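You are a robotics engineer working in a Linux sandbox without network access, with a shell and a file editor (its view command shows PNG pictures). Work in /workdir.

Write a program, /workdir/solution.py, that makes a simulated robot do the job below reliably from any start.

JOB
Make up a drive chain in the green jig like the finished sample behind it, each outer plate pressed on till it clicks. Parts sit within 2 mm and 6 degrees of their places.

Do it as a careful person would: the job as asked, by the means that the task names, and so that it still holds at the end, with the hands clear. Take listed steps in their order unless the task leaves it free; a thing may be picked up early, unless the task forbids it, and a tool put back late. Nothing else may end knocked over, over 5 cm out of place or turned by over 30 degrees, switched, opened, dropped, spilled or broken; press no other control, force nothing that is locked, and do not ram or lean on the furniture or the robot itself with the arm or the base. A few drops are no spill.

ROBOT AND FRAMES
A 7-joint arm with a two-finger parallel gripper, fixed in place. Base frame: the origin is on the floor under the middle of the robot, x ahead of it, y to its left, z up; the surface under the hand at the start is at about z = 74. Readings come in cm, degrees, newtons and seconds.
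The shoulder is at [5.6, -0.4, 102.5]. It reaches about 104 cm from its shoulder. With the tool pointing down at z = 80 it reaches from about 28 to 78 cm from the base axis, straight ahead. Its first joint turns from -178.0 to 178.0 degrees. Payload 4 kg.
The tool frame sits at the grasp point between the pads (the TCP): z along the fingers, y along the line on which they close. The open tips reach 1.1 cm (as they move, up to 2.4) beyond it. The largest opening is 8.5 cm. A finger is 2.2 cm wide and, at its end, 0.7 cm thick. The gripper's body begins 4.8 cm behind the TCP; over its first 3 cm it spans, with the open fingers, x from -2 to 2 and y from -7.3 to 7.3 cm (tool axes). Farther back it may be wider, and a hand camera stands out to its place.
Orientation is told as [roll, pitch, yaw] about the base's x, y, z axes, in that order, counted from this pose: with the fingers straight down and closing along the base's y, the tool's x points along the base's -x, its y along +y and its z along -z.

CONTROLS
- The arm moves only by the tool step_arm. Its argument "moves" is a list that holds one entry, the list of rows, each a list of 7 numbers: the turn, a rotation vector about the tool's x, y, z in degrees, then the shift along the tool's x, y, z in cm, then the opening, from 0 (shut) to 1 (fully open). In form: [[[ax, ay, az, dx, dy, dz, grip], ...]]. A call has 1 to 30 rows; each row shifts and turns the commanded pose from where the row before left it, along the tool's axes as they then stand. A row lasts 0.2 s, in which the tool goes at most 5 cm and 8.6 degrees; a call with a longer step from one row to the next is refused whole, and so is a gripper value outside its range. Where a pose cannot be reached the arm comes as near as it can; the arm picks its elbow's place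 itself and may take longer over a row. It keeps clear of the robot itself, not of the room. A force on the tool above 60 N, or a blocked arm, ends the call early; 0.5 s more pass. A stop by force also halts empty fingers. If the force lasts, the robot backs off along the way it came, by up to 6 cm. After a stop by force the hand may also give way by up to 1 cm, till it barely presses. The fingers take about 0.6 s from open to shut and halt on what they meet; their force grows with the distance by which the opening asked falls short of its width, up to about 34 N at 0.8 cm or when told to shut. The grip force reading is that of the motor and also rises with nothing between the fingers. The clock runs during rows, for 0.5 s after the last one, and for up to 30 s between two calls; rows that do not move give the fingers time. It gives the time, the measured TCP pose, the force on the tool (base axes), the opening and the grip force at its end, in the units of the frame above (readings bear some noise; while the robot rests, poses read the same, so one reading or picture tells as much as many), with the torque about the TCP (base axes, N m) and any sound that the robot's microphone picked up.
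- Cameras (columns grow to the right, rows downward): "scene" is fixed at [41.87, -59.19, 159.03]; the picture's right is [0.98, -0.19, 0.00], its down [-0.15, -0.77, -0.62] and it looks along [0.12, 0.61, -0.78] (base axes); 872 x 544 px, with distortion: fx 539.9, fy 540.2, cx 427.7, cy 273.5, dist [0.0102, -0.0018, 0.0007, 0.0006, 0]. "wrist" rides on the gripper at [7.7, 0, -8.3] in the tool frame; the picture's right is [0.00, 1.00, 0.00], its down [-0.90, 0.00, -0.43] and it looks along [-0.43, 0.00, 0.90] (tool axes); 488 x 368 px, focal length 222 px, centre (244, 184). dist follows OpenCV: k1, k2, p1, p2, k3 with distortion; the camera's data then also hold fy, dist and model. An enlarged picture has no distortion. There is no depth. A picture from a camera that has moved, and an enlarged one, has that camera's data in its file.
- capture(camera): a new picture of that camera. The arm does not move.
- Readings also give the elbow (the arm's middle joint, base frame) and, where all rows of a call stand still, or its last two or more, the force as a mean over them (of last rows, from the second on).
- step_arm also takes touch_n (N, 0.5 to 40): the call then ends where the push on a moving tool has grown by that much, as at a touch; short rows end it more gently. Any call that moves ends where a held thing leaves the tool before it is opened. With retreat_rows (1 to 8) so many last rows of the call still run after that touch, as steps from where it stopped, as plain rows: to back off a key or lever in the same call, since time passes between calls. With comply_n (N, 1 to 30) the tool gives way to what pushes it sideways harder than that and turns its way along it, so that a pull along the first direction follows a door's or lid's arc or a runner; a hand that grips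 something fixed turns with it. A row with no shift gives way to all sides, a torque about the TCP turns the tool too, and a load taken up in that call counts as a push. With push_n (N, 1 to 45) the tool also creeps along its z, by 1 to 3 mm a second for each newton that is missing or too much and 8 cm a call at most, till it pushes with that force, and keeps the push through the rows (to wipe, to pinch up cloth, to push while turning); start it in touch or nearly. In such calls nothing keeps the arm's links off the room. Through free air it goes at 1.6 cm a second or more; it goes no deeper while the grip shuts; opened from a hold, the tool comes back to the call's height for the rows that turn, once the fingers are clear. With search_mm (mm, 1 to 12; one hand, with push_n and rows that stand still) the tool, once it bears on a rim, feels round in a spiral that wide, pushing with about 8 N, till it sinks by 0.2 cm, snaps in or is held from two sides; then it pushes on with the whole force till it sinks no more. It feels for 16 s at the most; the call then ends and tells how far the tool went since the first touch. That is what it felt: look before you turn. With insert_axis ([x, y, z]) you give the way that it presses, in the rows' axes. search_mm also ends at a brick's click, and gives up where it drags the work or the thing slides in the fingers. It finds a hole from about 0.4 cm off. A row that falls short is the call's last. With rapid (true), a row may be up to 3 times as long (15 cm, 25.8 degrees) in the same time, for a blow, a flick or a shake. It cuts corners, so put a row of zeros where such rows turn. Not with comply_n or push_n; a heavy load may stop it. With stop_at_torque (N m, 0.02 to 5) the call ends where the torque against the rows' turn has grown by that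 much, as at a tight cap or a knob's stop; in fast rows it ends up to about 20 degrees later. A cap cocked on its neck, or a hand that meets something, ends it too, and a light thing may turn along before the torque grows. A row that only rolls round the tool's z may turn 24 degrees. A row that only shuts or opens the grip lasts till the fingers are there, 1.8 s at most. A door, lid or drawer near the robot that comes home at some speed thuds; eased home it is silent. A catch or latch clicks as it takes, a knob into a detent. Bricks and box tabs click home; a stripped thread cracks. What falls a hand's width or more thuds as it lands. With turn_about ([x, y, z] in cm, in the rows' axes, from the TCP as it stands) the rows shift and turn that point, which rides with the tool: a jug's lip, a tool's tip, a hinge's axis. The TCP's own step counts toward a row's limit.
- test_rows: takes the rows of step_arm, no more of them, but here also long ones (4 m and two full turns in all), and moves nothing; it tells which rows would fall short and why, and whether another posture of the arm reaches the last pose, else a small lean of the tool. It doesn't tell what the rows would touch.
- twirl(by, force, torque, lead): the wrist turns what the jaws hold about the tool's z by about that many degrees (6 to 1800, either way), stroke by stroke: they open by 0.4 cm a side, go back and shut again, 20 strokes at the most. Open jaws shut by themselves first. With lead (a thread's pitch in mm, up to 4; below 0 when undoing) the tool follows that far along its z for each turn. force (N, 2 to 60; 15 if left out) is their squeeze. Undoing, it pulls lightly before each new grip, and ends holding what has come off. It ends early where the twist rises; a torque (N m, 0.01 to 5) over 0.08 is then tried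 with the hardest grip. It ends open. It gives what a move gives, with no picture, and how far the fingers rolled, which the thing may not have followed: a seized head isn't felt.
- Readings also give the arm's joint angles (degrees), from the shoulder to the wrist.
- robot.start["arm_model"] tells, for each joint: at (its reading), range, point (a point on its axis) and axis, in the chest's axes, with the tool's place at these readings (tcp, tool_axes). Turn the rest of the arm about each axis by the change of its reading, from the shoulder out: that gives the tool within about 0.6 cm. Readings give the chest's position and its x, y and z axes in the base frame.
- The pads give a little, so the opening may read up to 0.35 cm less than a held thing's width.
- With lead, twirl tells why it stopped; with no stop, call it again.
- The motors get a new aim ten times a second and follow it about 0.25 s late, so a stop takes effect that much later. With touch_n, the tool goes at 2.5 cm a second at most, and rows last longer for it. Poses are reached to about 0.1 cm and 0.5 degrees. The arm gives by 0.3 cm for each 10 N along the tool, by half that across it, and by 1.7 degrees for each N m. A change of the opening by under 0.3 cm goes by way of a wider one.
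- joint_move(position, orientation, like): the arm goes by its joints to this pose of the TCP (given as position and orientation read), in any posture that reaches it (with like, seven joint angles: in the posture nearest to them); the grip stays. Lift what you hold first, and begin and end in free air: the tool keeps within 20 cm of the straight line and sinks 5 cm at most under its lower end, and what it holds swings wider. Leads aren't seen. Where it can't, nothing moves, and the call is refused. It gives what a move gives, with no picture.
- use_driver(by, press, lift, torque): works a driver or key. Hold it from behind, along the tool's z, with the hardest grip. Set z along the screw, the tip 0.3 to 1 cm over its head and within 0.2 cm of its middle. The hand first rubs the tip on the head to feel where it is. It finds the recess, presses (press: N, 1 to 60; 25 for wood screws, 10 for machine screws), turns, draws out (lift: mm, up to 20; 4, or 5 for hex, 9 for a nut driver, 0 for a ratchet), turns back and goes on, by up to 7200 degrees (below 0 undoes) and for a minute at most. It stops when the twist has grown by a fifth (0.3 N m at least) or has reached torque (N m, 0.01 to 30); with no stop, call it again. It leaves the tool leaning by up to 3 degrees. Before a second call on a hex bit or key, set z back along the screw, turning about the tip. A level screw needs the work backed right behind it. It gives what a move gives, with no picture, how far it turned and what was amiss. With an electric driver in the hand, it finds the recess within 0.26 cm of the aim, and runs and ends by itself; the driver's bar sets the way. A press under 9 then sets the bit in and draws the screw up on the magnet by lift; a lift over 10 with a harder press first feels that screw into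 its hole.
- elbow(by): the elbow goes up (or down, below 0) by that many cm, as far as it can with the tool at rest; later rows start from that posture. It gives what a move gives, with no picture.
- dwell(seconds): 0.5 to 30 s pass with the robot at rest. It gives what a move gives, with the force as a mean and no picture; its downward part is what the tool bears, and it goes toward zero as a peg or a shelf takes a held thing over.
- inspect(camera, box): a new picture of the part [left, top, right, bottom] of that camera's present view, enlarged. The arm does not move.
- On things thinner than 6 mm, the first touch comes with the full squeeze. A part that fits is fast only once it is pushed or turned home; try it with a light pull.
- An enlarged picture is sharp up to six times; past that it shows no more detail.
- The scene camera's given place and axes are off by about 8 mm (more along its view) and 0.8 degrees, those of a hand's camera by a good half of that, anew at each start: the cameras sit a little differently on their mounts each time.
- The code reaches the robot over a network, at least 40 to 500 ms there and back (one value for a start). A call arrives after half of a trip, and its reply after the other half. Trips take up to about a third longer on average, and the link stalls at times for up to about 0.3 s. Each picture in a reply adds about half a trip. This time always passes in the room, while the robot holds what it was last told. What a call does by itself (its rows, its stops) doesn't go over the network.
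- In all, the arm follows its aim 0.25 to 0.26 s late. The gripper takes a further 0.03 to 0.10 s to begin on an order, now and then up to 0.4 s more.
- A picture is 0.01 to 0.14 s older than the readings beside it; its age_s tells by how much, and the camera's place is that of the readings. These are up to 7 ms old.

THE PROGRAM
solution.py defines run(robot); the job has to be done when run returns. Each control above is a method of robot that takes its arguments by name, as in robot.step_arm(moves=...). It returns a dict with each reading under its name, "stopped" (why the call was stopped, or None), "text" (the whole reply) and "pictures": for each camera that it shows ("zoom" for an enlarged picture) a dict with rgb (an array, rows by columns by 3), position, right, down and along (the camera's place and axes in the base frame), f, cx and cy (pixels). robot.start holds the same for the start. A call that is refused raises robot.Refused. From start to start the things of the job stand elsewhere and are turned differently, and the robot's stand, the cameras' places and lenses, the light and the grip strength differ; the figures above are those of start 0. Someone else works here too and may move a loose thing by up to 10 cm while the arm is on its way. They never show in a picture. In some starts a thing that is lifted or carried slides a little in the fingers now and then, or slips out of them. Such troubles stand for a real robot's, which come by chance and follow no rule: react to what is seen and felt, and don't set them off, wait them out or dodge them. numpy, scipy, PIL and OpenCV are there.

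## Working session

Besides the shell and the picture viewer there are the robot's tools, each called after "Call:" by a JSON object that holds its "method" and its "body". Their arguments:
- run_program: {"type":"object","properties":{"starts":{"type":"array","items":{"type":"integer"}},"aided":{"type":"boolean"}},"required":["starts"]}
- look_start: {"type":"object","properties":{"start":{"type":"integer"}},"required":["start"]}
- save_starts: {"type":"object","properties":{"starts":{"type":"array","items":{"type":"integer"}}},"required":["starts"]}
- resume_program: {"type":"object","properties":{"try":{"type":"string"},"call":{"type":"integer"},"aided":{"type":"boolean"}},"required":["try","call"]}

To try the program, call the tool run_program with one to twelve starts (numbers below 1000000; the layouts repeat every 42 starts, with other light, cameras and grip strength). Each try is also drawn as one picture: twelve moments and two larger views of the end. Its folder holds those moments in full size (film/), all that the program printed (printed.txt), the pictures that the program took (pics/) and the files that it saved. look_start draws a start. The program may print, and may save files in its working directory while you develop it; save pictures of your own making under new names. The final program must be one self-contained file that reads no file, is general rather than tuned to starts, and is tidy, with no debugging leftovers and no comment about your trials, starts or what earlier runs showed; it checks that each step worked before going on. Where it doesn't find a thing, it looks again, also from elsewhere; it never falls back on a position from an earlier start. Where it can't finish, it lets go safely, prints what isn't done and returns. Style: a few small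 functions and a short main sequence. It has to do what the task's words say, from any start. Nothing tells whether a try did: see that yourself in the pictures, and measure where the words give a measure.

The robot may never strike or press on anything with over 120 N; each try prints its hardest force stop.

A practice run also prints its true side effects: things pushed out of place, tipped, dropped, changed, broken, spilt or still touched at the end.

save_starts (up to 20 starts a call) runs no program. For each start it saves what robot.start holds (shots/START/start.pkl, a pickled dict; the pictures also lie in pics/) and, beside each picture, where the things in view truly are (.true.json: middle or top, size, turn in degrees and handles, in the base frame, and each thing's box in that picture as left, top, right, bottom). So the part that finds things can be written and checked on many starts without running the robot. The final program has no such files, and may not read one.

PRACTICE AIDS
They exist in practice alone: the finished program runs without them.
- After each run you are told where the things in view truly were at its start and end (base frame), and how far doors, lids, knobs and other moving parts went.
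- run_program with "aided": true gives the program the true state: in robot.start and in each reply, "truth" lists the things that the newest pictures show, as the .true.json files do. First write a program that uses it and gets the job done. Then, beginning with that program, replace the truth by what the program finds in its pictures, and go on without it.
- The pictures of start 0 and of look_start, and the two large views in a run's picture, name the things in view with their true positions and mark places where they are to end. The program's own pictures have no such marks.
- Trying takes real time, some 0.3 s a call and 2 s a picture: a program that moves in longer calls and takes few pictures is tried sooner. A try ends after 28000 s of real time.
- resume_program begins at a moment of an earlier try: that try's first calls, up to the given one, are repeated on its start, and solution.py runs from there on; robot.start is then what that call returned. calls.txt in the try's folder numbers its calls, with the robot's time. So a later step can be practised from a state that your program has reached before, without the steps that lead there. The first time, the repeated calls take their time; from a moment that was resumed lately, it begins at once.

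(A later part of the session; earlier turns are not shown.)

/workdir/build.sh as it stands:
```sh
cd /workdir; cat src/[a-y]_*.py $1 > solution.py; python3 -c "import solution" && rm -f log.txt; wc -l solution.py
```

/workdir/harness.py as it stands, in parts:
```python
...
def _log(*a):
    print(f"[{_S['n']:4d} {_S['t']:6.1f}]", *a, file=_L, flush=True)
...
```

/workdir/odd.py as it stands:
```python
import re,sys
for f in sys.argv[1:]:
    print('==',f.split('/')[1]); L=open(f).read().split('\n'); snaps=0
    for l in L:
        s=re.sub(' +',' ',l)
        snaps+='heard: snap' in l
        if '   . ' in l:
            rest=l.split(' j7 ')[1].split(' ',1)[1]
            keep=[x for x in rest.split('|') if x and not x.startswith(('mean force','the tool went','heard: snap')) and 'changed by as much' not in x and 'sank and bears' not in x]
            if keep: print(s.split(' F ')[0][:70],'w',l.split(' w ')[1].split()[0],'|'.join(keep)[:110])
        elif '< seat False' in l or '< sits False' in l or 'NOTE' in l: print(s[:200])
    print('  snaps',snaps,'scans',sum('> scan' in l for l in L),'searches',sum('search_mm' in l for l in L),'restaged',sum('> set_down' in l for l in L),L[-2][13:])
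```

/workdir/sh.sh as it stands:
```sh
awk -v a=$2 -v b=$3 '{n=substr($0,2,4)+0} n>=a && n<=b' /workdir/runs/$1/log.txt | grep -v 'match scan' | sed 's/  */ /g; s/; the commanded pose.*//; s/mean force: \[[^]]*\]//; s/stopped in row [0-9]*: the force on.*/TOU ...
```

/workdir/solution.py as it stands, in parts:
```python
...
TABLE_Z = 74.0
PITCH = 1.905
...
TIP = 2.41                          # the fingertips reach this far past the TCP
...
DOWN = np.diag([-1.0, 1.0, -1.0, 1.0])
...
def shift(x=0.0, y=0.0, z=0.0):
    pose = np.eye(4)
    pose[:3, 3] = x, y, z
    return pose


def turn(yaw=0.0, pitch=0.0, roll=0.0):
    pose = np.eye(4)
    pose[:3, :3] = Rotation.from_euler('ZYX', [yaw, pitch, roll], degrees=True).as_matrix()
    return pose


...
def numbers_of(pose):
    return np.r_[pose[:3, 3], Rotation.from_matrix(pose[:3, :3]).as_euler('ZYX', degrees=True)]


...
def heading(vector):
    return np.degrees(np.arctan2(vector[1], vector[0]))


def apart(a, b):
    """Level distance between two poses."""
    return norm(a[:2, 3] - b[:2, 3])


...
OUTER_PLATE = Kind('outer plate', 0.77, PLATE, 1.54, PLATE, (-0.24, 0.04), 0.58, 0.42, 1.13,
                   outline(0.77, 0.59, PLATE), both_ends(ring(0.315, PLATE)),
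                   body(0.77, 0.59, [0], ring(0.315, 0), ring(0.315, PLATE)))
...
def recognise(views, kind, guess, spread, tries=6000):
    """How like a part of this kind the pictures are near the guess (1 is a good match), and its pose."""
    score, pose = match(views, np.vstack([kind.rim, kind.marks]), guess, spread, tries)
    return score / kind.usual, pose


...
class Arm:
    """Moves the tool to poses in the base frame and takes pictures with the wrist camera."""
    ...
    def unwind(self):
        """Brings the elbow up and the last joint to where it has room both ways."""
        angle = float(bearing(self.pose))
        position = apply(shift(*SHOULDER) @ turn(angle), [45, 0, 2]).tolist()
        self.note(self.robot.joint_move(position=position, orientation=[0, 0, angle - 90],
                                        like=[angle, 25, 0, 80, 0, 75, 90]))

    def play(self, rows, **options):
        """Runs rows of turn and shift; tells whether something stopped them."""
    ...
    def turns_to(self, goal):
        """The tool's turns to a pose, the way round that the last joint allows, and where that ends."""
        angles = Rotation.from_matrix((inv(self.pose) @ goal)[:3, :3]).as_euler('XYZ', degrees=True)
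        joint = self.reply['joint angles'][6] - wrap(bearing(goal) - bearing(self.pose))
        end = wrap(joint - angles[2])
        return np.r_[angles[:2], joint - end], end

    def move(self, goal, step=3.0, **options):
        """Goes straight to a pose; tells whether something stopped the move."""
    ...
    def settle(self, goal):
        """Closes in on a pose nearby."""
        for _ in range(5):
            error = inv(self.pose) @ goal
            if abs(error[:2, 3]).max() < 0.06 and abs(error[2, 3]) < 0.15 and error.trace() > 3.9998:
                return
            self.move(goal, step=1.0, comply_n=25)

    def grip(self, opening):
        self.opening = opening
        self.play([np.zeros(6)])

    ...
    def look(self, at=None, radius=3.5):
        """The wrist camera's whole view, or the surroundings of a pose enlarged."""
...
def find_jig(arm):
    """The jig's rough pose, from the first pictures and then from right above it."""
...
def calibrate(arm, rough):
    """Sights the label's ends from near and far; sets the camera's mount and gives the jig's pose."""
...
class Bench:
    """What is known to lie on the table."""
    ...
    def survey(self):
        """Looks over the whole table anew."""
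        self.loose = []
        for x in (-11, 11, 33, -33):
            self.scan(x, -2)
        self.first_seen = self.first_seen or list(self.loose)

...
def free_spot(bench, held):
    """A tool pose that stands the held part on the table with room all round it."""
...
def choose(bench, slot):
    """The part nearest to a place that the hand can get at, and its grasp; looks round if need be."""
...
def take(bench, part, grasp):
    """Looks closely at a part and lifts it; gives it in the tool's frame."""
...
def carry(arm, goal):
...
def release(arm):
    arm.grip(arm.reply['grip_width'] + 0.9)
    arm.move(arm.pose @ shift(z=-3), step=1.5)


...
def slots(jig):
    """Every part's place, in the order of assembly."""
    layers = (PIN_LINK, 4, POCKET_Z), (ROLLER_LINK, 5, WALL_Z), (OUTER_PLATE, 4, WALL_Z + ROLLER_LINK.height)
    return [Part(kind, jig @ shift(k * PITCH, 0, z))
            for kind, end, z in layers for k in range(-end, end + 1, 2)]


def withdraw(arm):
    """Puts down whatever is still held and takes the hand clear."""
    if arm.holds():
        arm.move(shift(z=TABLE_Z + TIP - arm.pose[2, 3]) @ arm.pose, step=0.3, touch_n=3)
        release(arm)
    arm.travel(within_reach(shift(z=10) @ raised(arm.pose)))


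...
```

Call:
{"method": "run_program", "body": {"starts": [128,129,130,132,133,136,137,138,140,141,142,146], "aided": true}}

```text
start 128: the program ran to its end; ended at 739 s after 471 calls; force stops 0; side effects: none; picture: runs/019_start128/film.png
truly, at the start (base frame, cm): pin link middle [49.3, 28.2, 75.1], turned -6.0 degrees; pin link middle [47.6, 43.1, 75.1], turned -8.0 degrees; pin link middle [69.3, 30.5, 75.1], turned -101.0 degrees; pin link middle [43.2, 62.5, 75.1], turned -140.0 degrees; pin link middle [57.5, 54.1, 75.1], turned -117.0 degrees; roller link middle [73.6, 22.5, 74.7], turned 83.0 degrees; roller link middle [85.3, 14.8, 74.7], turned 34.0 degrees; roller link middle [35.6, 17.4, 74.7], turned 79.0 degrees; roller link middle [40.0, 32.8, 74.7], turned -86.0 degrees; roller link middle [66.9, 13.8, 74.7], turned 11.0 degrees; roller link middle [58.9, -0.5, 74.7], turned -46.0 degrees; outer plate middle [55.2, 47.4, 75.3], turned -84.0 degrees; outer plate middle [55.9, 40.9, 75.3], turned -84.0 degrees; outer plate middle [56.7, 34.3, 75.3], turned -84.0 degrees; outer plate middle [57.4, 27.8, 75.3], turned -84.0 degrees; outer plate middle [58.1, 21.2, 75.3], turned -84.0 degrees
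truly, at the end (base frame, cm): pin link middle [64.0, 37.0, 77.5], turned 89.0 degrees; pin link middle [64.0, 33.2, 77.5], turned 90.0 degrees; pin link middle [64.0, 40.8, 77.5], turned -90.0 degrees; pin link middle [64.0, 29.4, 77.5], turned -90.0 degrees; roller link middle [64.0, 46.5, 77.3], turned -89.0 degrees; roller link middle [64.0, 35.1, 77.4], turned 90.0 degrees; roller link middle [64.0, 31.3, 77.4], turned 89.0 degrees; roller link middle [64.0, 42.7, 77.4], turned 90.0 degrees; roller link middle [64.0, 38.9, 77.4], turned 89.0 degrees; roller link middle [64.0, 27.5, 77.4], turned 90.0 degrees; outer plate middle [64.0, 29.4, 78.2], turned -90.0 degrees; outer plate middle [64.0, 44.6, 78.2], turned 90.0 degrees; outer plate middle [64.0, 40.8, 78.2], turned -90.0 degrees; outer plate middle [64.0, 37.0, 78.2], turned -90.0 degrees; outer plate middle [64.0, 33.2, 78.2], turned -90.0 degrees; plate rail middle [56.7, 34.3, 74.6], turned -84.0 degrees
The chain is made up.

start 129: the program ran to its end; ended at 666 s after 470 calls; force stops 0; side effects: none; picture: runs/019_start129/film.png
truly, at the start (base frame, cm): pin link middle [41.8, 1.8, 75.1], turned 18.0 degrees; pin link middle [60.3, 30.8, 75.1], turned -84.0 degrees; pin link middle [73.2, -1.5, 75.1], turned -168.0 degrees; pin link middle [60.7, 21.5, 75.1], turned -133.0 degrees; pin link middle [53.5, 23.8, 75.1], turned 61.0 degrees; roller link middle [57.2, -23.4, 74.7], turned -105.0 degrees; roller link middle [52.2, -34.3, 74.7], turned -103.0 degrees; roller link middle [66.1, -16.8, 74.7], turned -9.0 degrees; roller link middle [44.1, -14.5, 74.7], turned -77.0 degrees; roller link middle [58.7, -32.6, 74.7], turned -131.0 degrees; roller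 link middle [83.9, -17.3, 74.7], turned 92.0 degrees; outer plate middle [57.6, 13.4, 75.3], turned -101.0 degrees; outer plate middle [56.4, 7.0, 75.3], turned -101.0 degrees; outer plate middle [55.2, 0.5, 75.3], turned -101.0 degrees; outer plate middle [54.0, -6.0, 75.3], turned -101.0 degrees; outer plate middle [52.7, -12.5, 75.3], turned -101.0 degrees
truly, at the end (base frame, cm): pin link middle [64.0, 2.0, 77.5], turned -90.0 degrees; pin link middle [64.0, -5.6, 77.5], turned -90.0 degrees; pin link middle [64.0, 5.8, 77.5], turned 90.0 degrees; pin link middle [64.0, 9.6, 77.5], turned -90.0 degrees; pin link middle [64.0, -1.8, 77.5], turned 90.0 degrees; roller link middle [64.0, 3.9, 77.4], turned -90.0 degrees; roller link middle [64.0, -7.5, 77.4], turned -89.0 degrees; roller link middle [64.0, 11.5, 77.4], turned 90.0 degrees; roller link middle [64.0, 7.7, 77.4], turned -90.0 degrees; roller link middle [64.0, -3.7, 77.4], turned -90.0 degrees; roller link middle [64.0, 0.1, 77.4], turned 90.0 degrees; outer plate middle [64.0, 9.6, 78.2], turned -89.0 degrees; outer plate middle [64.0, 5.8, 78.2], turned -89.0 degrees; outer plate middle [64.0, 2.0, 78.2], turned -90.0 degrees; outer plate middle [64.0, -1.8, 78.2], turned -90.0 degrees; outer plate middle [64.0, -5.6, 78.2], turned -90.0 degrees
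The chain is made up.

start 130: the program ran to its end; ended at 526 s after 402 calls; force stops 0; side effects: none; picture: runs/019_start130/film.png
truly, at the start (base frame, cm): pin link middle [52.2, 50.5, 75.1], turned -48.0 degrees; pin link middle [61.1, 44.5, 75.1], turned 42.0 degrees; pin link middle [42.6, 27.1, 75.1], turned 113.0 degrees; pin link middle [72.7, 25.5, 75.1], turned -105.0 degrees; pin link middle [71.0, 18.3, 75.1], turned -4.0 degrees; roller link middle [58.7, -11.7, 74.7], turned -69.0 degrees; roller link middle [63.8, -4.3, 74.7], turned -105.0 degrees; roller link middle [46.1, 15.7, 74.7], turned 135.0 degrees; roller link middle [69.6, 8.3, 74.7], turned -117.0 degrees; roller link middle [76.4, -5.9, 74.7], turned -95.0 degrees; roller link middle [42.2, 0.7, 74.7], turned 17.0 degrees; outer plate middle [55.3, 32.0, 75.3], turned -93.0 degrees; outer plate middle [54.9, 25.5, 75.3], turned -93.0 degrees; outer plate middle [54.6, 18.9, 75.3], turned -93.0 degrees; outer plate middle [54.2, 12.3, 75.3], turned -93.0 degrees; outer plate middle [53.8, 5.7, 75.3], turned -93.0 degrees
truly, at the end (base frame, cm): pin link middle [64.0, 9.4, 77.5], turned -90.0 degrees; pin link middle [64.0, 13.2, 77.5], turned 90.0 degrees; pin link middle [64.0, 17.0, 77.5], turned 90.0 degrees; pin link middle [64.0, 24.6, 77.5], turned -90.0 degrees; pin link middle [64.0, 20.8, 77.5], turned 90.0 degrees; roller link middle [64.0, 11.3, 77.4], turned -90.0 degrees; roller link middle [64.0, 19.0, 77.4], turned -90.0 degrees; roller link middle [64.0, 22.7, 77.4], turned -90.0 degrees; roller link middle [64.0, 26.5, 77.3], turned -90.0 degrees; roller link middle [64.0, 15.1, 77.4], turned -90.0 degrees; roller link middle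 [64.0, 7.5, 77.4], turned 89.0 degrees; outer plate middle [64.0, 9.4, 78.2], turned -90.0 degrees; outer plate middle [64.0, 24.6, 78.2], turned -90.0 degrees; outer plate middle [64.0, 20.8, 78.2], turned -90.0 degrees; outer plate middle [64.0, 17.0, 78.2], turned -90.0 degrees; outer plate middle [64.0, 13.2, 78.2], turned -90.0 degrees
The chain is made up.

start 132: the program ran to its end; ended at 801 s after 519 calls; force stops 0; side effects: none; picture: runs/019_start132/film.png
truly, at the start (base frame, cm): pin link middle [61.7, 28.7, 75.1], turned -101.0 degrees; pin link middle [77.5, 21.6, 75.1], turned -56.0 degrees; pin link middle [61.0, 52.4, 75.1], turned -53.0 degrees; pin link middle [68.5, 35.6, 75.1], turned -1.0 degrees; pin link middle [55.3, 46.3, 75.1], turned -36.0 degrees; roller link middle [73.9, -5.2, 74.7], turned -31.0 degrees; roller link middle [88.6, -22.7, 74.7], turned -43.0 degrees; roller link middle [76.2, 9.7, 74.7], turned -13.0 degrees; roller link middle [61.9, -25.2, 74.7], turned 133.0 degrees; roller link middle [69.1, -19.6, 74.7], turned -137.0 degrees; roller link middle [48.1, -3.6, 74.7], turned -101.0 degrees; outer plate middle [59.3, 22.1, 75.3], turned -90.0 degrees; outer plate middle [59.4, 15.5, 75.3], turned -90.0 degrees; outer plate middle [59.4, 8.9, 75.3], turned -90.0 degrees; outer plate middle [59.4, 2.3, 75.3], turned -90.0 degrees; outer plate middle [59.4, -4.3, 75.3], turned -90.0 degrees
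truly, at the end (base frame, cm): pin link middle [69.0, 19.6, 77.5], turned -90.0 degrees; pin link middle [69.0, 12.0, 77.5], turned 90.0 degrees; pin link middle [69.0, 4.4, 77.5], turned -90.0 degrees; pin link middle [69.0, 15.8, 77.5], turned 90.0 degrees; pin link middle [69.0, 8.2, 77.5], turned 90.0 degrees; roller link middle [69.0, 17.7, 77.4], turned 90.0 degrees; roller link middle [69.0, 2.4, 77.4], turned -91.0 degrees; roller link middle [69.0, 21.5, 77.3], turned 90.0 degrees; roller link middle [69.0, 6.3, 77.4], turned 91.0 degrees; roller link middle [69.0, 10.1, 77.4], turned -90.0 degrees; roller link middle [69.0, 13.9, 77.4], turned -89.0 degrees; outer plate middle [69.0, 19.6, 78.2], turned -90.0 degrees; outer plate middle [69.0, 15.8, 78.2], turned -90.0 degrees; outer plate middle [69.0, 12.0, 78.2], turned -90.0 degrees; outer plate middle [69.0, 8.2, 78.2], turned -90.0 degrees; outer plate middle [69.0, 4.4, 78.2], turned -90.0 degrees
Trying again: a part slipped out of the fingers
The chain is made up.

start 133: the program ran to its end; ended at 587 s after 453 calls; force stops 0; side effects: none; picture: runs/019_start133/film.png
truly, at the start (base frame, cm): pin link middle [64.3, 15.5, 75.1], turned -35.0 degrees; pin link middle [77.5, -3.9, 75.1], turned -27.0 degrees; pin link middle [78.3, -9.3, 75.1], turned -87.0 degrees; pin link middle [60.5, 29.2, 75.1], turned -38.0 degrees; pin link middle [57.4, 21.9, 75.1], turned -149.0 degrees; roller link middle [57.6, -32.0, 74.7], turned -6.0 degrees; roller link middle [82.9, -32.3, 74.7], turned 6.0 degrees; roller link middle [51.1, -16.0, 74.7], turned -168.0 degrees; roller link middle [76.4, -14.8, 74.7], turned -91.0 degrees; roller link middle [48.1, -9.5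, 74.7], turned -143.0 degrees; roller link middle [76.3, -24.9, 74.7], turned 27.0 degrees; outer plate middle [57.2, 6.8, 75.3], turned -77.0 degrees; outer plate middle [58.6, 0.3, 75.3], turned -77.0 degrees; outer plate middle [60.1, -6.1, 75.3], turned -77.0 degrees; outer plate middle [61.5, -12.5, 75.3], turned -77.0 degrees; outer plate middle [63.0, -19.0, 75.3], turned -77.0 degrees
truly, at the end (base frame, cm): pin link middle [69.0, -3.0, 77.5], turned -90.0 degrees; pin link middle [69.0, 4.7, 77.5], turned -90.0 degrees; pin link middle [69.0, 0.8, 77.5], turned -90.0 degrees; pin link middle [69.0, -10.6, 77.5], turned -90.0 degrees; pin link middle [69.0, -6.8, 77.5], turned 90.0 degrees; roller link middle [69.0, -8.7, 77.4], turned -90.0 degrees; roller link middle [69.0, -12.5, 77.4], turned -90.0 degrees; roller link middle [69.0, -1.1, 77.4], turned 90.0 degrees; roller link middle [69.0, 6.6, 77.3], turned 91.0 degrees; roller link middle [69.0, 2.7, 77.4], turned 90.0 degrees; roller link middle [69.0, -4.9, 77.4], turned -90.0 degrees; outer plate middle [69.0, -10.6, 78.2], turned -90.0 degrees; outer plate middle [69.0, 4.7, 78.2], turned -90.0 degrees; outer plate middle [69.0, 0.8, 78.2], turned -90.0 degrees; outer plate middle [69.0, -3.0, 78.2], turned -90.0 degrees; outer plate middle [69.0, -6.8, 78.2], turned -90.0 degrees
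The chain is made up.

start 136: the program ran to its end; ended at 710 s after 536 calls; force stops 0; side effects: none; picture: runs/019_start136/film.png
truly, at the start (base frame, cm): pin link middle [50.2, 23.4, 75.1], turned 14.0 degrees; pin link middle [61.8, 39.5, 75.1], turned 48.0 degrees; pin link middle [50.7, 38.1, 75.1], turned 82.0 degrees; pin link middle [69.2, 42.0, 75.1], turned 178.0 degrees; pin link middle [58.1, 26.8, 75.1], turned 166.0 degrees; roller link middle [68.7, -7.9, 74.7], turned 33.0 degrees; roller link middle [56.3, -23.5, 74.7], turned -58.0 degrees; roller link middle [66.4, -14.0, 74.7], turned -142.0 degrees; roller link middle [72.9, -16.9, 74.7], turned -18.0 degrees; roller link middle [68.6, -0.7, 74.7], turned -92.0 degrees; roller link middle [87.3, -17.1, 74.7], turned -52.0 degrees; outer plate middle [55.6, 16.2, 75.3], turned -84.0 degrees; outer plate middle [56.3, 9.6, 75.3], turned -84.0 degrees; outer plate middle [57.0, 3.0, 75.3], turned -84.0 degrees; outer plate middle [57.7, -3.5, 75.3], turned -84.0 degrees; outer plate middle [58.5, -10.1, 75.3], turned -84.0 degrees
truly, at the end (base frame, cm): pin link middle [64.0, 10.8, 77.5], turned -90.0 degrees; pin link middle [64.0, 7.0, 77.5], turned 90.0 degrees; pin link middle [64.0, 3.2, 77.5], turned -90.0 degrees; pin link middle [64.0, -0.6, 77.5], turned 90.0 degrees; pin link middle [64.0, 14.6, 77.5], turned 90.0 degrees; roller link middle [64.0, 12.7, 77.4], turned 90.0 degrees; roller link middle [64.0, 1.3, 77.4], turned -90.0 degrees; roller link middle [64.0, 8.9, 77.4], turned -91.0 degrees; roller link middle [64.0, 5.1, 77.4], turned -90.0 degrees; roller link middle [64.0, 16.5, 77.4], turned -92.0 degrees; roller link middle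 [64.0, -2.5, 77.3], turned -89.0 degrees; outer plate middle [64.0, 14.6, 78.2], turned -91.0 degrees; outer plate middle [64.0, 10.8, 78.2], turned -90.0 degrees; outer plate middle [64.0, 7.0, 78.2], turned -90.0 degrees; outer plate middle [64.0, 3.2, 78.2], turned -90.0 degrees; outer plate middle [64.0, -0.6, 78.2], turned -89.0 degrees
Trying again: the fingers shut beside the pin link
The chain is made up.

start 137: the program ran to its end; ended at 569 s after 449 calls; force stops 0; side effects: none; picture: runs/019_start137/film.png
truly, at the start (base frame, cm): pin link middle [66.9, 34.9, 75.1], turned 76.0 degrees; pin link middle [69.4, 27.5, 75.1], turned -3.0 degrees; pin link middle [48.6, 5.2, 75.1], turned 164.0 degrees; pin link middle [73.5, 21.3, 75.1], turned -53.0 degrees; pin link middle [53.0, 11.8, 75.1], turned 160.0 degrees; roller link middle [69.3, -17.5, 74.7], turned -79.0 degrees; roller link middle [60.7, -25.5, 74.7], turned -53.0 degrees; roller link middle [54.5, 17.2, 74.7], turned -63.0 degrees; roller link middle [87.4, -27.6, 74.7], turned 69.0 degrees; roller link middle [46.0, -7.7, 74.7], turned 104.0 degrees; roller link middle [77.6, -2.9, 74.7], turned -32.0 degrees; outer plate middle [62.1, 16.0, 75.3], turned -95.0 degrees; outer plate middle [61.5, 9.5, 75.3], turned -95.0 degrees; outer plate middle [61.0, 2.9, 75.3], turned -95.0 degrees; outer plate middle [60.4, -3.7, 75.3], turned -95.0 degrees; outer plate middle [59.8, -10.3, 75.3], turned -95.0 degrees
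truly, at the end (base frame, cm): pin link middle [69.0, -5.6, 77.5], turned -90.0 degrees; pin link middle [69.0, -1.8, 77.5], turned -90.0 degrees; pin link middle [69.0, 2.0, 77.5], turned 90.0 degrees; pin link middle [69.0, 9.6, 77.5], turned 90.0 degrees; pin link middle [69.0, 5.8, 77.5], turned 89.0 degrees; roller link middle [69.0, 3.9, 77.4], turned -91.0 degrees; roller link middle [69.0, -3.7, 77.4], turned -90.0 degrees; roller link middle [69.0, 11.5, 77.4], turned -90.0 degrees; roller link middle [69.0, -7.5, 77.4], turned 90.0 degrees; roller link middle [69.0, 0.1, 77.4], turned 89.0 degrees; roller link middle [69.0, 7.7, 77.4], turned 91.0 degrees; outer plate middle [69.0, -5.6, 78.2], turned -90.0 degrees; outer plate middle [69.0, 9.6, 78.2], turned -90.0 degrees; outer plate middle [69.0, 5.8, 78.2], turned -90.0 degrees; outer plate middle [69.0, 2.0, 78.2], turned -90.0 degrees; outer plate middle [69.0, -1.8, 78.2], turned -90.0 degrees
The chain is made up.

start 138: the program ran to its end; ended at 669 s after 420 calls; force stops 0; side effects: none; picture: runs/019_start138/film.png
truly, at the start (base frame, cm): pin link middle [72.8, 30.3, 75.1], turned -95.0 degrees; pin link middle [74.3, 15.9, 75.1], turned -92.0 degrees; pin link middle [52.0, 34.4, 75.1], turned -162.0 degrees; pin link middle [53.3, 45.1, 75.1], turned 155.0 degrees; pin link middle [67.6, 34.7, 75.1], turned 4.0 degrees; roller link middle [91.6, -11.7, 74.7], turned -95.0 degrees; roller link middle [60.8, -21.1, 74.7], turned 41.0 degrees; roller link middle [77.9, -6.5, 74.7], turned 168.0 degrees; roller link middle [45.7, -14.4, 74.7], turned -161.0 degrees; roller link middle [64.2, -4.6, 74.7], turned 119.0 degrees; roller link middle [74.2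, 6.8, 74.7], turned 67.0 degrees; outer plate middle [57.6, 34.2, 75.3], turned -81.0 degrees; outer plate middle [58.6, 27.7, 75.3], turned -81.0 degrees; outer plate middle [59.6, 21.2, 75.3], turned -81.0 degrees; outer plate middle [60.6, 14.6, 75.3], turned -81.0 degrees; outer plate middle [61.6, 8.1, 75.3], turned -81.0 degrees
truly, at the end (base frame, cm): pin link middle [69.0, 15.8, 77.5], turned -90.0 degrees; pin link middle [69.0, 19.6, 77.5], turned -90.0 degrees; pin link middle [69.0, 8.2, 77.5], turned -90.0 degrees; pin link middle [69.0, 4.4, 77.5], turned 90.0 degrees; pin link middle [69.0, 12.0, 77.5], turned 89.0 degrees; roller link middle [69.0, 10.1, 77.4], turned -90.0 degrees; roller link middle [69.0, 6.3, 77.4], turned 89.0 degrees; roller link middle [69.0, 13.9, 77.4], turned -90.0 degrees; roller link middle [69.0, 2.5, 77.3], turned -90.0 degrees; roller link middle [69.0, 17.7, 77.4], turned 90.0 degrees; roller link middle [69.0, 21.5, 77.4], turned 90.0 degrees; outer plate middle [69.0, 4.4, 78.2], turned -90.0 degrees; outer plate middle [69.0, 8.2, 78.2], turned -90.0 degrees; outer plate middle [69.0, 19.6, 78.2], turned -90.0 degrees; outer plate middle [69.0, 15.8, 78.2], turned -90.0 degrees; outer plate middle [69.0, 12.0, 78.2], turned -91.0 degrees
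The chain is made up.

start 140: the program ran to its end; ended at 532 s after 414 calls; force stops 0; side effects: none; picture: runs/019_start140/film.png
truly, at the start (base frame, cm): pin link middle [65.6, 30.0, 75.1], turned 80.0 degrees; pin link middle [46.8, 6.1, 75.1], turned -155.0 degrees; pin link middle [75.2, -1.2, 75.1], turned 58.0 degrees; pin link middle [74.8, 13.5, 75.1], turned -25.0 degrees; pin link middle [42.8, 20.5, 75.1], turned 101.0 degrees; roller link middle [40.2, -17.5, 74.7], turned 123.0 degrees; roller link middle [80.3, -16.5, 74.7], turned -160.0 degrees; roller link middle [51.3, 11.1, 74.7], turned 75.0 degrees; roller link middle [57.3, -34.7, 74.7], turned -62.0 degrees; roller link middle [65.6, -22.9, 74.7], turned -32.0 degrees; roller link middle [43.3, -2.9, 74.7], turned -130.0 degrees; outer plate middle [62.8, 14.9, 75.3], turned -94.0 degrees; outer plate middle [62.4, 8.3, 75.3], turned -94.0 degrees; outer plate middle [62.0, 1.7, 75.3], turned -94.0 degrees; outer plate middle [61.6, -4.9, 75.3], turned -94.0 degrees; outer plate middle [61.1, -11.5, 75.3], turned -94.0 degrees
truly, at the end (base frame, cm): pin link middle [69.0, -1.8, 77.5], turned -90.0 degrees; pin link middle [69.0, 2.0, 77.5], turned 90.0 degrees; pin link middle [69.0, 5.8, 77.5], turned 90.0 degrees; pin link middle [69.0, 9.6, 77.5], turned 90.0 degrees; pin link middle [69.0, -5.6, 77.5], turned 90.0 degrees; roller link middle [69.0, -3.7, 77.4], turned 90.0 degrees; roller link middle [69.0, 7.7, 77.4], turned -90.0 degrees; roller link middle [69.0, 11.6, 77.4], turned 90.0 degrees; roller link middle [69.0, -7.6, 77.4], turned -90.0 degrees; roller link middle [69.0, 0.1, 77.4], turned -89.0 degrees; roller link middle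 [69.0, 3.9, 77.4], turned 89.0 degrees; outer plate middle [69.0, -5.6, 78.2], turned -90.0 degrees; outer plate middle [69.0, 9.6, 78.2], turned -90.0 degrees; outer plate middle [69.0, 5.8, 78.2], turned -90.0 degrees; outer plate middle [69.0, 2.0, 78.2], turned -90.0 degrees; outer plate middle [69.0, -1.8, 78.2], turned -90.0 degrees
The chain is made up.

start 141: the program ran to its end; ended at 694 s after 481 calls; force stops 0; side effects: none; picture: runs/019_start141/film.png
truly, at the start (base frame, cm): pin link middle [56.8, 32.5, 75.1], turned -162.0 degrees; pin link middle [75.5, 44.7, 75.1], turned 52.0 degrees; pin link middle [47.6, 38.5, 75.1], turned 123.0 degrees; pin link middle [63.2, 30.1, 75.1], turned 147.0 degrees; pin link middle [65.8, 37.4, 75.1], turned 142.0 degrees; roller link middle [75.8, 14.4, 74.7], turned 95.0 degrees; roller link middle [74.4, 1.8, 74.7], turned 64.0 degrees; roller link middle [60.2, -14.7, 74.7], turned 114.0 degrees; roller link middle [67.2, -7.8, 74.7], turned 52.0 degrees; roller link middle [51.0, 21.7, 74.7], turned -2.0 degrees; roller link middle [79.1, -1.4, 74.7], turned 90.0 degrees; outer plate middle [60.3, 22.4, 75.3], turned -89.0 degrees; outer plate middle [60.5, 15.8, 75.3], turned -89.0 degrees; outer plate middle [60.6, 9.2, 75.3], turned -89.0 degrees; outer plate middle [60.8, 2.6, 75.3], turned -89.0 degrees; outer plate middle [61.0, -4.0, 75.3], turned -89.0 degrees
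truly, at the end (base frame, cm): pin link middle [69.0, 15.8, 77.5], turned -90.0 degrees; pin link middle [69.0, 4.4, 77.5], turned 90.0 degrees; pin link middle [69.0, 8.2, 77.5], turned 90.0 degrees; pin link middle [69.0, 19.6, 77.5], turned 90.0 degrees; pin link middle [69.0, 12.0, 77.5], turned -90.0 degrees; roller link middle [69.0, 21.5, 77.4], turned 89.0 degrees; roller link middle [69.0, 17.7, 77.4], turned 89.0 degrees; roller link middle [69.0, 6.3, 77.4], turned 91.0 degrees; roller link middle [69.0, 10.1, 77.4], turned 90.0 degrees; roller link middle [69.0, 13.9, 77.4], turned 89.0 degrees; roller link middle [69.0, 2.5, 77.4], turned 90.0 degrees; outer plate middle [69.0, 19.6, 78.2], turned -90.0 degrees; outer plate middle [69.0, 15.8, 78.2], turned -90.0 degrees; outer plate middle [69.0, 12.0, 78.2], turned -90.0 degrees; outer plate middle [69.0, 8.2, 78.2], turned -90.0 degrees; outer plate middle [69.0, 4.4, 78.2], turned -90.0 degrees
The chain is made up.

start 142: the program ran to its end; ended at 810 s after 577 calls; force stops 0; side effects: none; picture: runs/019_start142/film.png
truly, at the start (base frame, cm): pin link middle [75.2, 8.5, 75.1], turned -21.0 degrees; pin link middle [68.9, 26.2, 75.1], turned 18.0 degrees; pin link middle [51.9, -8.9, 75.1], turned -64.0 degrees; pin link middle [84.3, 13.1, 75.1], turned 44.0 degrees; pin link middle [45.8, -2.8, 75.1], turned -174.0 degrees; roller link middle [78.2, -41.0, 74.7], turned 7.0 degrees; roller link middle [66.2, -30.6, 74.7], turned 169.0 degrees; roller link middle [69.5, -21.4, 74.7], turned 109.0 degrees; roller link middle [56.3, -33.8, 74.7], turned -16.0 degrees; roller link middle [54.1, -25.7, 74.7], turned -131.0 degrees; roller link middle [76.6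, -27.4, 74.7], turned -133.0 degrees; outer plate middle [59.5, 10.2, 75.3], turned -90.0 degrees; outer plate middle [59.5, 3.6, 75.3], turned -90.0 degrees; outer plate middle [59.5, -3.0, 75.3], turned -90.0 degrees; outer plate middle [59.5, -9.6, 75.3], turned -90.0 degrees; outer plate middle [59.5, -16.2, 75.3], turned -90.0 degrees
truly, at the end (base frame, cm): pin link middle [69.0, 4.6, 77.5], turned -90.0 degrees; pin link middle [69.0, -10.6, 77.5], turned -90.0 degrees; pin link middle [69.0, -3.0, 77.5], turned -89.0 degrees; pin link middle [69.0, 0.8, 77.5], turned 90.0 degrees; pin link middle [69.0, -6.8, 77.5], turned 90.0 degrees; roller link middle [69.0, -12.5, 77.4], turned -90.0 degrees; roller link middle [69.0, -4.9, 77.4], turned 90.0 degrees; roller link middle [69.0, 6.6, 77.3], turned 90.0 degrees; roller link middle [69.0, -8.7, 77.4], turned -91.0 degrees; roller link middle [69.0, -1.1, 77.4], turned -89.0 degrees; roller link middle [69.0, 2.7, 77.4], turned -90.0 degrees; outer plate middle [69.0, -10.6, 78.2], turned -90.0 degrees; outer plate middle [69.0, 4.6, 78.2], turned -90.0 degrees; outer plate middle [69.0, 0.8, 78.2], turned -90.0 degrees; outer plate middle [69.0, -3.0, 78.2], turned -90.0 degrees; outer plate middle [69.0, -6.8, 78.2], turned -90.0 degrees
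Trying again: a part slipped out of the fingers
Trying again: the fingers shut beside the roller link
Trying again: a part slipped out of the fingers
The chain is made up.

start 146: the program ran to its end; ended at 589 s after 437 calls; force stops 0; side effects: none; picture: runs/019_start146/film.png
truly, at the start (base frame, cm): pin link middle [38.0, -60.6, 75.1], turned -169.0 degrees; pin link middle [50.1, -54.7, 75.1], turned 46.0 degrees; pin link middle [56.5, -52.0, 75.1], turned -103.0 degrees; pin link middle [63.1, -36.4, 75.1], turned 86.0 degrees; pin link middle [41.0, -30.0, 75.1], turned -152.0 degrees; roller link middle [25.7, -72.2, 74.7], turned 164.0 degrees; roller link middle [18.1, -76.2, 74.7], turned 22.0 degrees; roller link middle [12.6, -40.8, 74.7], turned 56.0 degrees; roller link middle [26.3, -42.3, 74.7], turned 112.0 degrees; roller link middle [10.1, -73.5, 74.7], turned -26.0 degrees; roller link middle [11.9, -61.0, 74.7], turned -134.0 degrees; outer plate middle [36.5, -46.5, 75.3], turned -138.0 degrees; outer plate middle [31.5, -50.9, 75.3], turned -138.0 degrees; outer plate middle [26.6, -55.3, 75.3], turned -138.0 degrees; outer plate middle [21.7, -59.6, 75.3], turned -138.0 degrees; outer plate middle [16.8, -64.0, 75.3], turned -138.0 degrees
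truly, at the end (base frame, cm): pin link middle [38.8, -51.8, 77.5], turned -135.0 degrees; pin link middle [41.5, -49.1, 77.5], turned 45.0 degrees; pin link middle [36.1, -54.5, 77.5], turned -135.0 degrees; pin link middle [30.7, -59.8, 77.5], turned 45.0 degrees; pin link middle [33.4, -57.1, 77.5], turned 45.0 degrees; roller link middle [40.1, -50.4, 77.4], turned 46.0 degrees; roller link middle [34.8, -55.8, 77.4], turned 45.0 degrees; roller link middle [32.1, -58.5, 77.4], turned 44.0 degrees; roller link middle [42.8, -47.7, 77.4], turned 45.0 degrees; roller link middle [29.4, -61.2, 77.3], turned -135.0 degrees; roller link middle [37.5, -53.1, 77.4], turned -135.0 degrees; outer plate middle [41.5, -49.1, 78.2], turned -135.0 degrees; outer plate middle [38.8, -51.8, 78.2], turned -135.0 degrees; outer plate middle [36.1, -54.5, 78.2], turned -135.0 degrees; outer plate middle [33.4, -57.1, 78.2], turned -135.0 degrees; outer plate middle [30.7, -59.8, 78.2], turned -135.0 degrees
The chain is made up.
```

View /workdir/runs/019_start128/film.png

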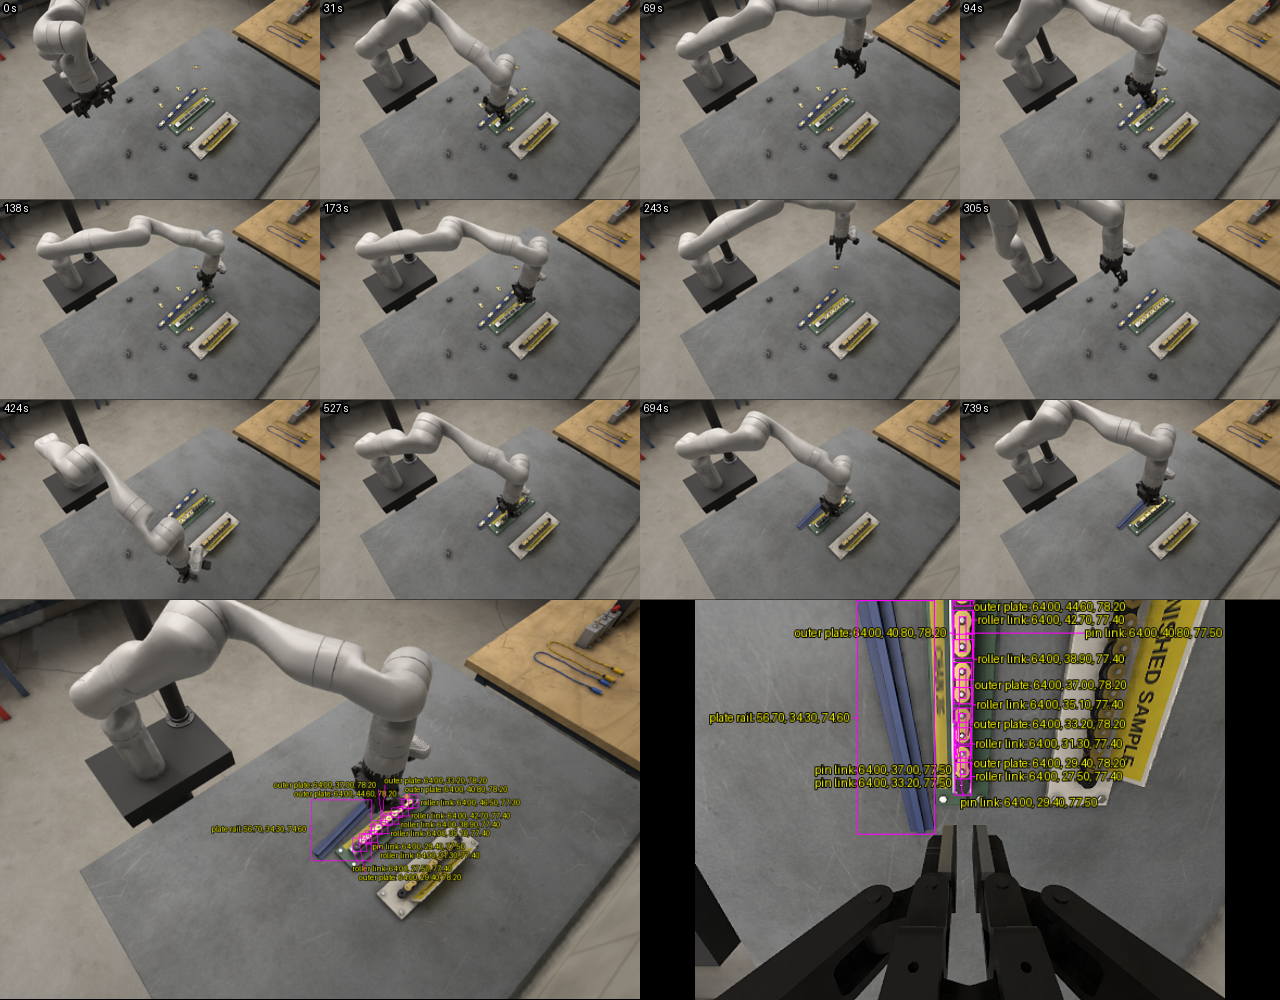

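```bash
cd /workdir; python3 odd.py runs/019*/log.txt | cut -c1-170 | grep -v 'out of reach'; cp solution.py /dev/null; cp -r src src_v4
```

```text
== 019_start128
  snaps 5 scans 6 searches 2 restaged 2  real seconds 1361 cpu 85
== 019_start129
  snaps 5 scans 5 searches 1 restaged 1  real seconds 1316 cpu 106
== 019_start130
  snaps 5 scans 4 searches 0 restaged 0  real seconds 1023 cpu 70
== 019_start132
[ 332 515.5] . 2 [87.19, -21.43, 80.27] w 0.02 stopped in row 2: the held thing left the tool; the commanded pose is now the measured one
[ 332 515.5] NOTE set_down Mishap a part slipped out of the fingers
  snaps 5 scans 8 searches 1 restaged 4  real seconds 1380 cpu 95
== 019_start133
  snaps 5 scans 5 searches 2 restaged 1  real seconds 1158 cpu 72
== 019_start136
[ 171 233.1] NOTE take Mishap the fingers shut beside the pin link
  snaps 5 scans 8 searches 0 restaged 3  real seconds 1368 cpu 102
== 019_start137
  snaps 5 scans 5 searches 0 restaged 1  real seconds 1163 cpu 84
== 019_start138
  snaps 5 scans 5 searches 0 restaged 1  real seconds 1211 cpu 73
== 019_start140
  snaps 5 scans 4 searches 1 restaged 0  real seconds 1084 cpu 67
== 019_start141
  snaps 5 scans 6 searches 0 restaged 2  real seconds 1235 cpu 79
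== 019_start142
[ 226 303.8] . 12 [59.9, -11.55, 84.49] w 0.0 stopped in row 9: the held thing left the tool; the commanded pose is now the measured one
[ 226 303.8] NOTE set_down Mishap a part slipped out of the fingers
[ 277 390.1] NOTE take Mishap the fingers shut beside the roller link
[ 376 532.8] . 1 [76.36, -41.33, 80.6] w 0.0 stopped in row 1: the held thing left the tool; the commanded pose is now the measured one
[ 376 532.8] NOTE set_down Mishap a part slipped out of the fingers
  snaps 5 scans 9 searches 1 restaged 4  real seconds 1486 cpu 169
== 019_start146
  snaps 5 scans 5 searches 1 restaged 1  real seconds 1134 cpu 79
```

```bash
cd /workdir; sh sh.sh 019_start136 160 182 170 | cut -c1-170 | grep -v '> \|^$' | head -32; sh sh.sh 019_start142 262 277 190 | grep -v '> ' | cut -c1-190 | tail -12
```

```text
[ 160 222.1] . 2 [68.64, 42.03, 79.45] F [0.4, 0.8, -0.6] w 1.88 j7 43/32/-32 
[ 161 222.9] . 1 {'comply_n': 25} [68.39, 42.24, 79.79] F [0.5, 0.3, 0.4] w 1.88 j7 43/32/-32 
[ 162 223.8] . 1 {'comply_n': 25} [68.54, 41.87, 79.66] F [0.6, -0.3, -0.2] w 1.88 j7 43/32/-32 
[ 163 224.6] . 1 {'comply_n': 25} [68.37, 42.17, 79.72] F [1.1, 0.9, -0.1] w 1.88 j7 43/32/-32 
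[ 164 225.5] . 1 {'comply_n': 25} [68.56, 42.04, 79.79] F [-0.4, -0.4, -0.5] w 1.88 j7 43/32/-31 
[ 165 226.4] . 1 {'comply_n': 25} [68.38, 42.17, 79.69] F [-0.4, 0.5, -0.1] w 1.88 j7 43/32/-32 
[ 166 228.2] . 6 {'touch_n': 6} [68.95, 41.74, 76.93] F [0.0, -0.5, 0.2] w 1.88 j7 42/32/-32 
[ 167 229.0] . 1 {'comply_n': 25} [68.86, 42.14, 77.28] F [0.0, 0.6, 0.1] w 1.88 j7 43/32/-32 
[ 168 229.9] . 1 {'comply_n': 25} [68.96, 41.98, 77.17] F [1.1, -0.3, 0.4] w 1.88 j7 42/32/-32 
[ 169 230.9] . 1 [68.96, 41.97, 77.15] F [0.6, 0.3, -0.1] w 0.0 j7 42/32/-32 
[ 170 231.9] . 1 [68.96, 41.96, 77.16] F [0.2, 0.5, -0.1] w 0.98 j7 42/32/-32 
[ 171 233.1] . 3 [68.39, 41.98, 80.22] F [-0.6, -0.1, -0.5] w 0.98 j7 43/32/-32 
[ 171 233.1] NOTE take Mishap the fingers shut beside the pin link
[ 172 234.2] . 2 [68.3, 41.8, 84.52] F [-0.9, -0.1, -0.3] w 0.98 j7 42/32/-32 
[ 173 237.5] . 13 [65.83, 39.97, 97.62] F [-0.2, 0.2, 1.0] w 0.98 j7 37/16/60 
[ 174 238.3] . 1 [65.6, 39.91, 97.59] F [-0.6, 0.6, 0.0] w 0.98 j7 37/16/60 
[ 175 239.7] . 1 [65.61, 39.9, 97.62] F [-0.2, 0.0, 0.7] w 8.53 j7 37/16/60 
[ 177 239.7] < scan o o r r r o o r o r r p 
[ 178 243.5] . 6 [74.82, 42.29, 84.54] F [-0.1, 0.3, -0.2] w 8.53 j7 34/17/63 
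[ 179 244.4] . 1 [74.91, 42.05, 84.66] F [-1.0, 0.3, -0.1] w 8.53 j7 34/17/63 
[ 181 247.8] . 12 [74.76, 42.17, 84.62] F [-0.8, 0.6, 0.1] w 8.53 j7 32/6/150 
[ 182 248.6] . 1 [74.85, 41.98, 84.61] F [-0.1, 0.1, 1.3] w 8.53 j7 32/6/150 
[ 268 381.2] . 11 [54.21, -25.84, 84.4] F [-0.2, 0.4, 0.6] w 2.77 j7 -33/-9/72 
[ 269 382.1] . 1 [54.18, -25.7, 84.49] F [-0.2, -0.1, 0.2] w 2.77 j7 -33/-9/71 
[ 270 382.8] . 1 [54.18, -25.71, 84.49] F [-0.2, -1.1, 0.0] w 2.77 j7 -33/-9/71 
[ 271 382.8] match take roller link 0.84 off [-0.07 -0.01 0. -0.11 0. 0. ] at [ 54.12 -25.78 74. 48.91] TRUE d[-0.02 0.08 -0.02] yaw -131.0 tilt 0 z [74.0, 75.4]
[ 272 384.4] . 2 [54.06, -25.68, 79.5] F [0.9, 0.0, -0.1] w 2.77 j7 -33/-8/71 
[ 273 385.2] . 1 {'comply_n': 25} [54.14, -25.79, 79.36] F [-0.1, -0.1, 0.5] w 2.77 j7 -33/-8/71 
[ 274 386.9] . 6 {'touch_n': 6} [54.12, -25.76, 76.87] F [0.2, -0.2, -0.5] w 2.77 j7 -33/-8/71 
[ 275 388.1] . 1 [54.12, -25.76, 76.97] F [-0.9, 0.6, 0.4] w 0.0 j7 -33/-8/71 
[ 276 389.1] . 1 [54.12, -25.76, 76.96] F [-0.3, 0.4, 0.0] w 1.0 j7 -33/-8/71 
[ 277 390.1] . 2 [54.12, -25.82, 79.88] F [0.4, 0.0, 1.1] w 1.0 j7 -33/-8/71 
[ 277 390.1] NOTE take Mishap the fingers shut beside the roller link
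```

```bash
cd /workdir; cat > exp_flat.py <<'E'


def _run(robot):
    arm = Arm(robot); arm.unwind()
    bench = Bench(arm, calibrate(arm, find_jig(arm))); bench.survey()
    slot = slots(bench.jig)[12]
    for _ in range(3):
        try:
            part, grasp = choose(bench, slot); held = take(bench, part, grasp)
            tool = free_spot(bench, held); carry(arm, shift(z=1.2) @ tool); break
        except Mishap: pass
    arm.move(shift(z=-0.7) @ tool, step=0.2, touch_n=3); release(arm)
    pose = tool @ held.pose; pose[2, 3] = TABLE_Z; pose = shift(*pose[:3, 3]) @ turn(heading(pose[:2, 0])); res = {}; home = pose.copy()
    ways = ['base', 'light', 'heavy', 'regrip', 'lobe', 'wait', 'late', 'narrow']
    def toolof(p, ends, off=0): return min((p @ shift(off) @ turn(s + 90 * ends) @ DOWN @ shift(z=-TIP - 0.04) for s in (0, 180)), key=lambda t: abs(arm.turns_to(t)[1]))
    for i in range(len(ways) * 12):
        way = ways[i % len(ways)]; ends = int(i // len(ways) % 3 == 2); w = 3.45 if ends else 1.54
        arm.move(toolof(pose, ends) @ shift(z=-7)); arm.grip(w + (0.45 if way == 'narrow' else 0.9))
        like, pose = recognise([arm.look(pose)], OUTER_PLATE, pose, (1.8, 1.8, 0, 60, 0, 0))
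        if like < 0.65: _log('NOTE lost'); break
        if apart(pose, home) > 1.0 or i % 16 == 5:
            goal = home if apart(pose, home) > 1.0 else home @ shift(0.6, 0.6) @ turn(20)
            t = toolof(pose, 0); rel = inv(pose) @ t; arm.grip(0); arm.move(t @ shift(z=-1)); arm.settle(t @ shift(z=-1))
            arm.move(t, step=0.2, touch_n=2); arm.move(shift(z=-0.5) @ arm.pose); f = arm.reply['force']; a0 = arm.pose
            arm.move(shift(z=-0.4) @ goal @ inv(pose) @ a0, step=0.5); f2 = arm.reply['force']
            arm.move(shift(z=1) @ arm.pose, step=0.5); arm.move(shift(z=6) @ arm.pose); arm.grip(w + (0.45 if way == 'narrow' else 0.9))
            like, seen = recognise([arm.look(goal)], OUTER_PLATE, goal, (2, 2, 0, 60, 0, 0))
            _log('NOTE drag', numbers_of(inv(pose) @ goal)[[0, 1, 3]], 'err', numbers_of(inv(goal) @ seen)[[0, 1, 3]], f, f2); pose = seen
        t = toolof(pose, ends, PITCH / 2 * (way == 'lobe' and not ends)); arm.move(t @ shift(z=-1.5)); arm.settle(t @ shift(z=-1.5))
        arm.move(t @ shift(z=0.5), step=0.2, touch_n=2); z0 = arm.pose[2, 3]
        load = dict(light=0.35, heavy=1.6).get(way, 0.8)
        arm.move(shift(z=-load) @ arm.pose); f0 = arm.reply['force'][2]
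        if way == 'regrip':
            arm.grip(w - 0.1); arm.move(shift(z=0.55) @ arm.pose if 0 else arm.pose @ shift(z=0.15)); arm.grip(w + 0.35)
        if way == 'late':
            arm.grip(w + 0.1); arm.move(shift(z=-0.8) @ arm.pose)
        arm.grip(0); z1, f1, w1, g1 = arm.pose[2, 3], arm.reply['force'], arm.reply['grip_width'], arm.reply['grip_force']
        if way == 'wait': arm.play([np.zeros(6)] * 8)
        arm.move(shift(z=1) @ arm.pose, step=0.5); w2 = arm.reply['grip_width']; arm.move(shift(z=1) @ arm.pose); arm.play([np.zeros(6)] * 10); w3 = arm.reply['grip_width']
        _log('NOTE flat', way, ends, f'z {z0:.2f} {z1:.2f} F {f0} {f1} w {w1} {w2} {w3} g {g1}')
        res.setdefault(way + str(ends), []).append('R' if w1 < 1 else 'e' if w3 < 1 else '+')
        if w3 > 1: arm.move(t @ shift(z=0.3), step=0.3, touch_n=2); arm.grip(w + 0.9)
        else: arm.grip(w + 0.9)
    print({k: ''.join(v) for k, v in res.items()}); withdraw(arm)
E
sh build.sh "harness.py exp_flat.py"; sed -n '/def play/,/return False/p' solution.py | head -3
```

```text
1095 solution.py
    def play(self, rows, **options):
        """Runs rows of turn and shift; tells whether something stopped them."""
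        rows = [[*map(float, row), self.opening / FULL_OPENING] for row in rows]
```

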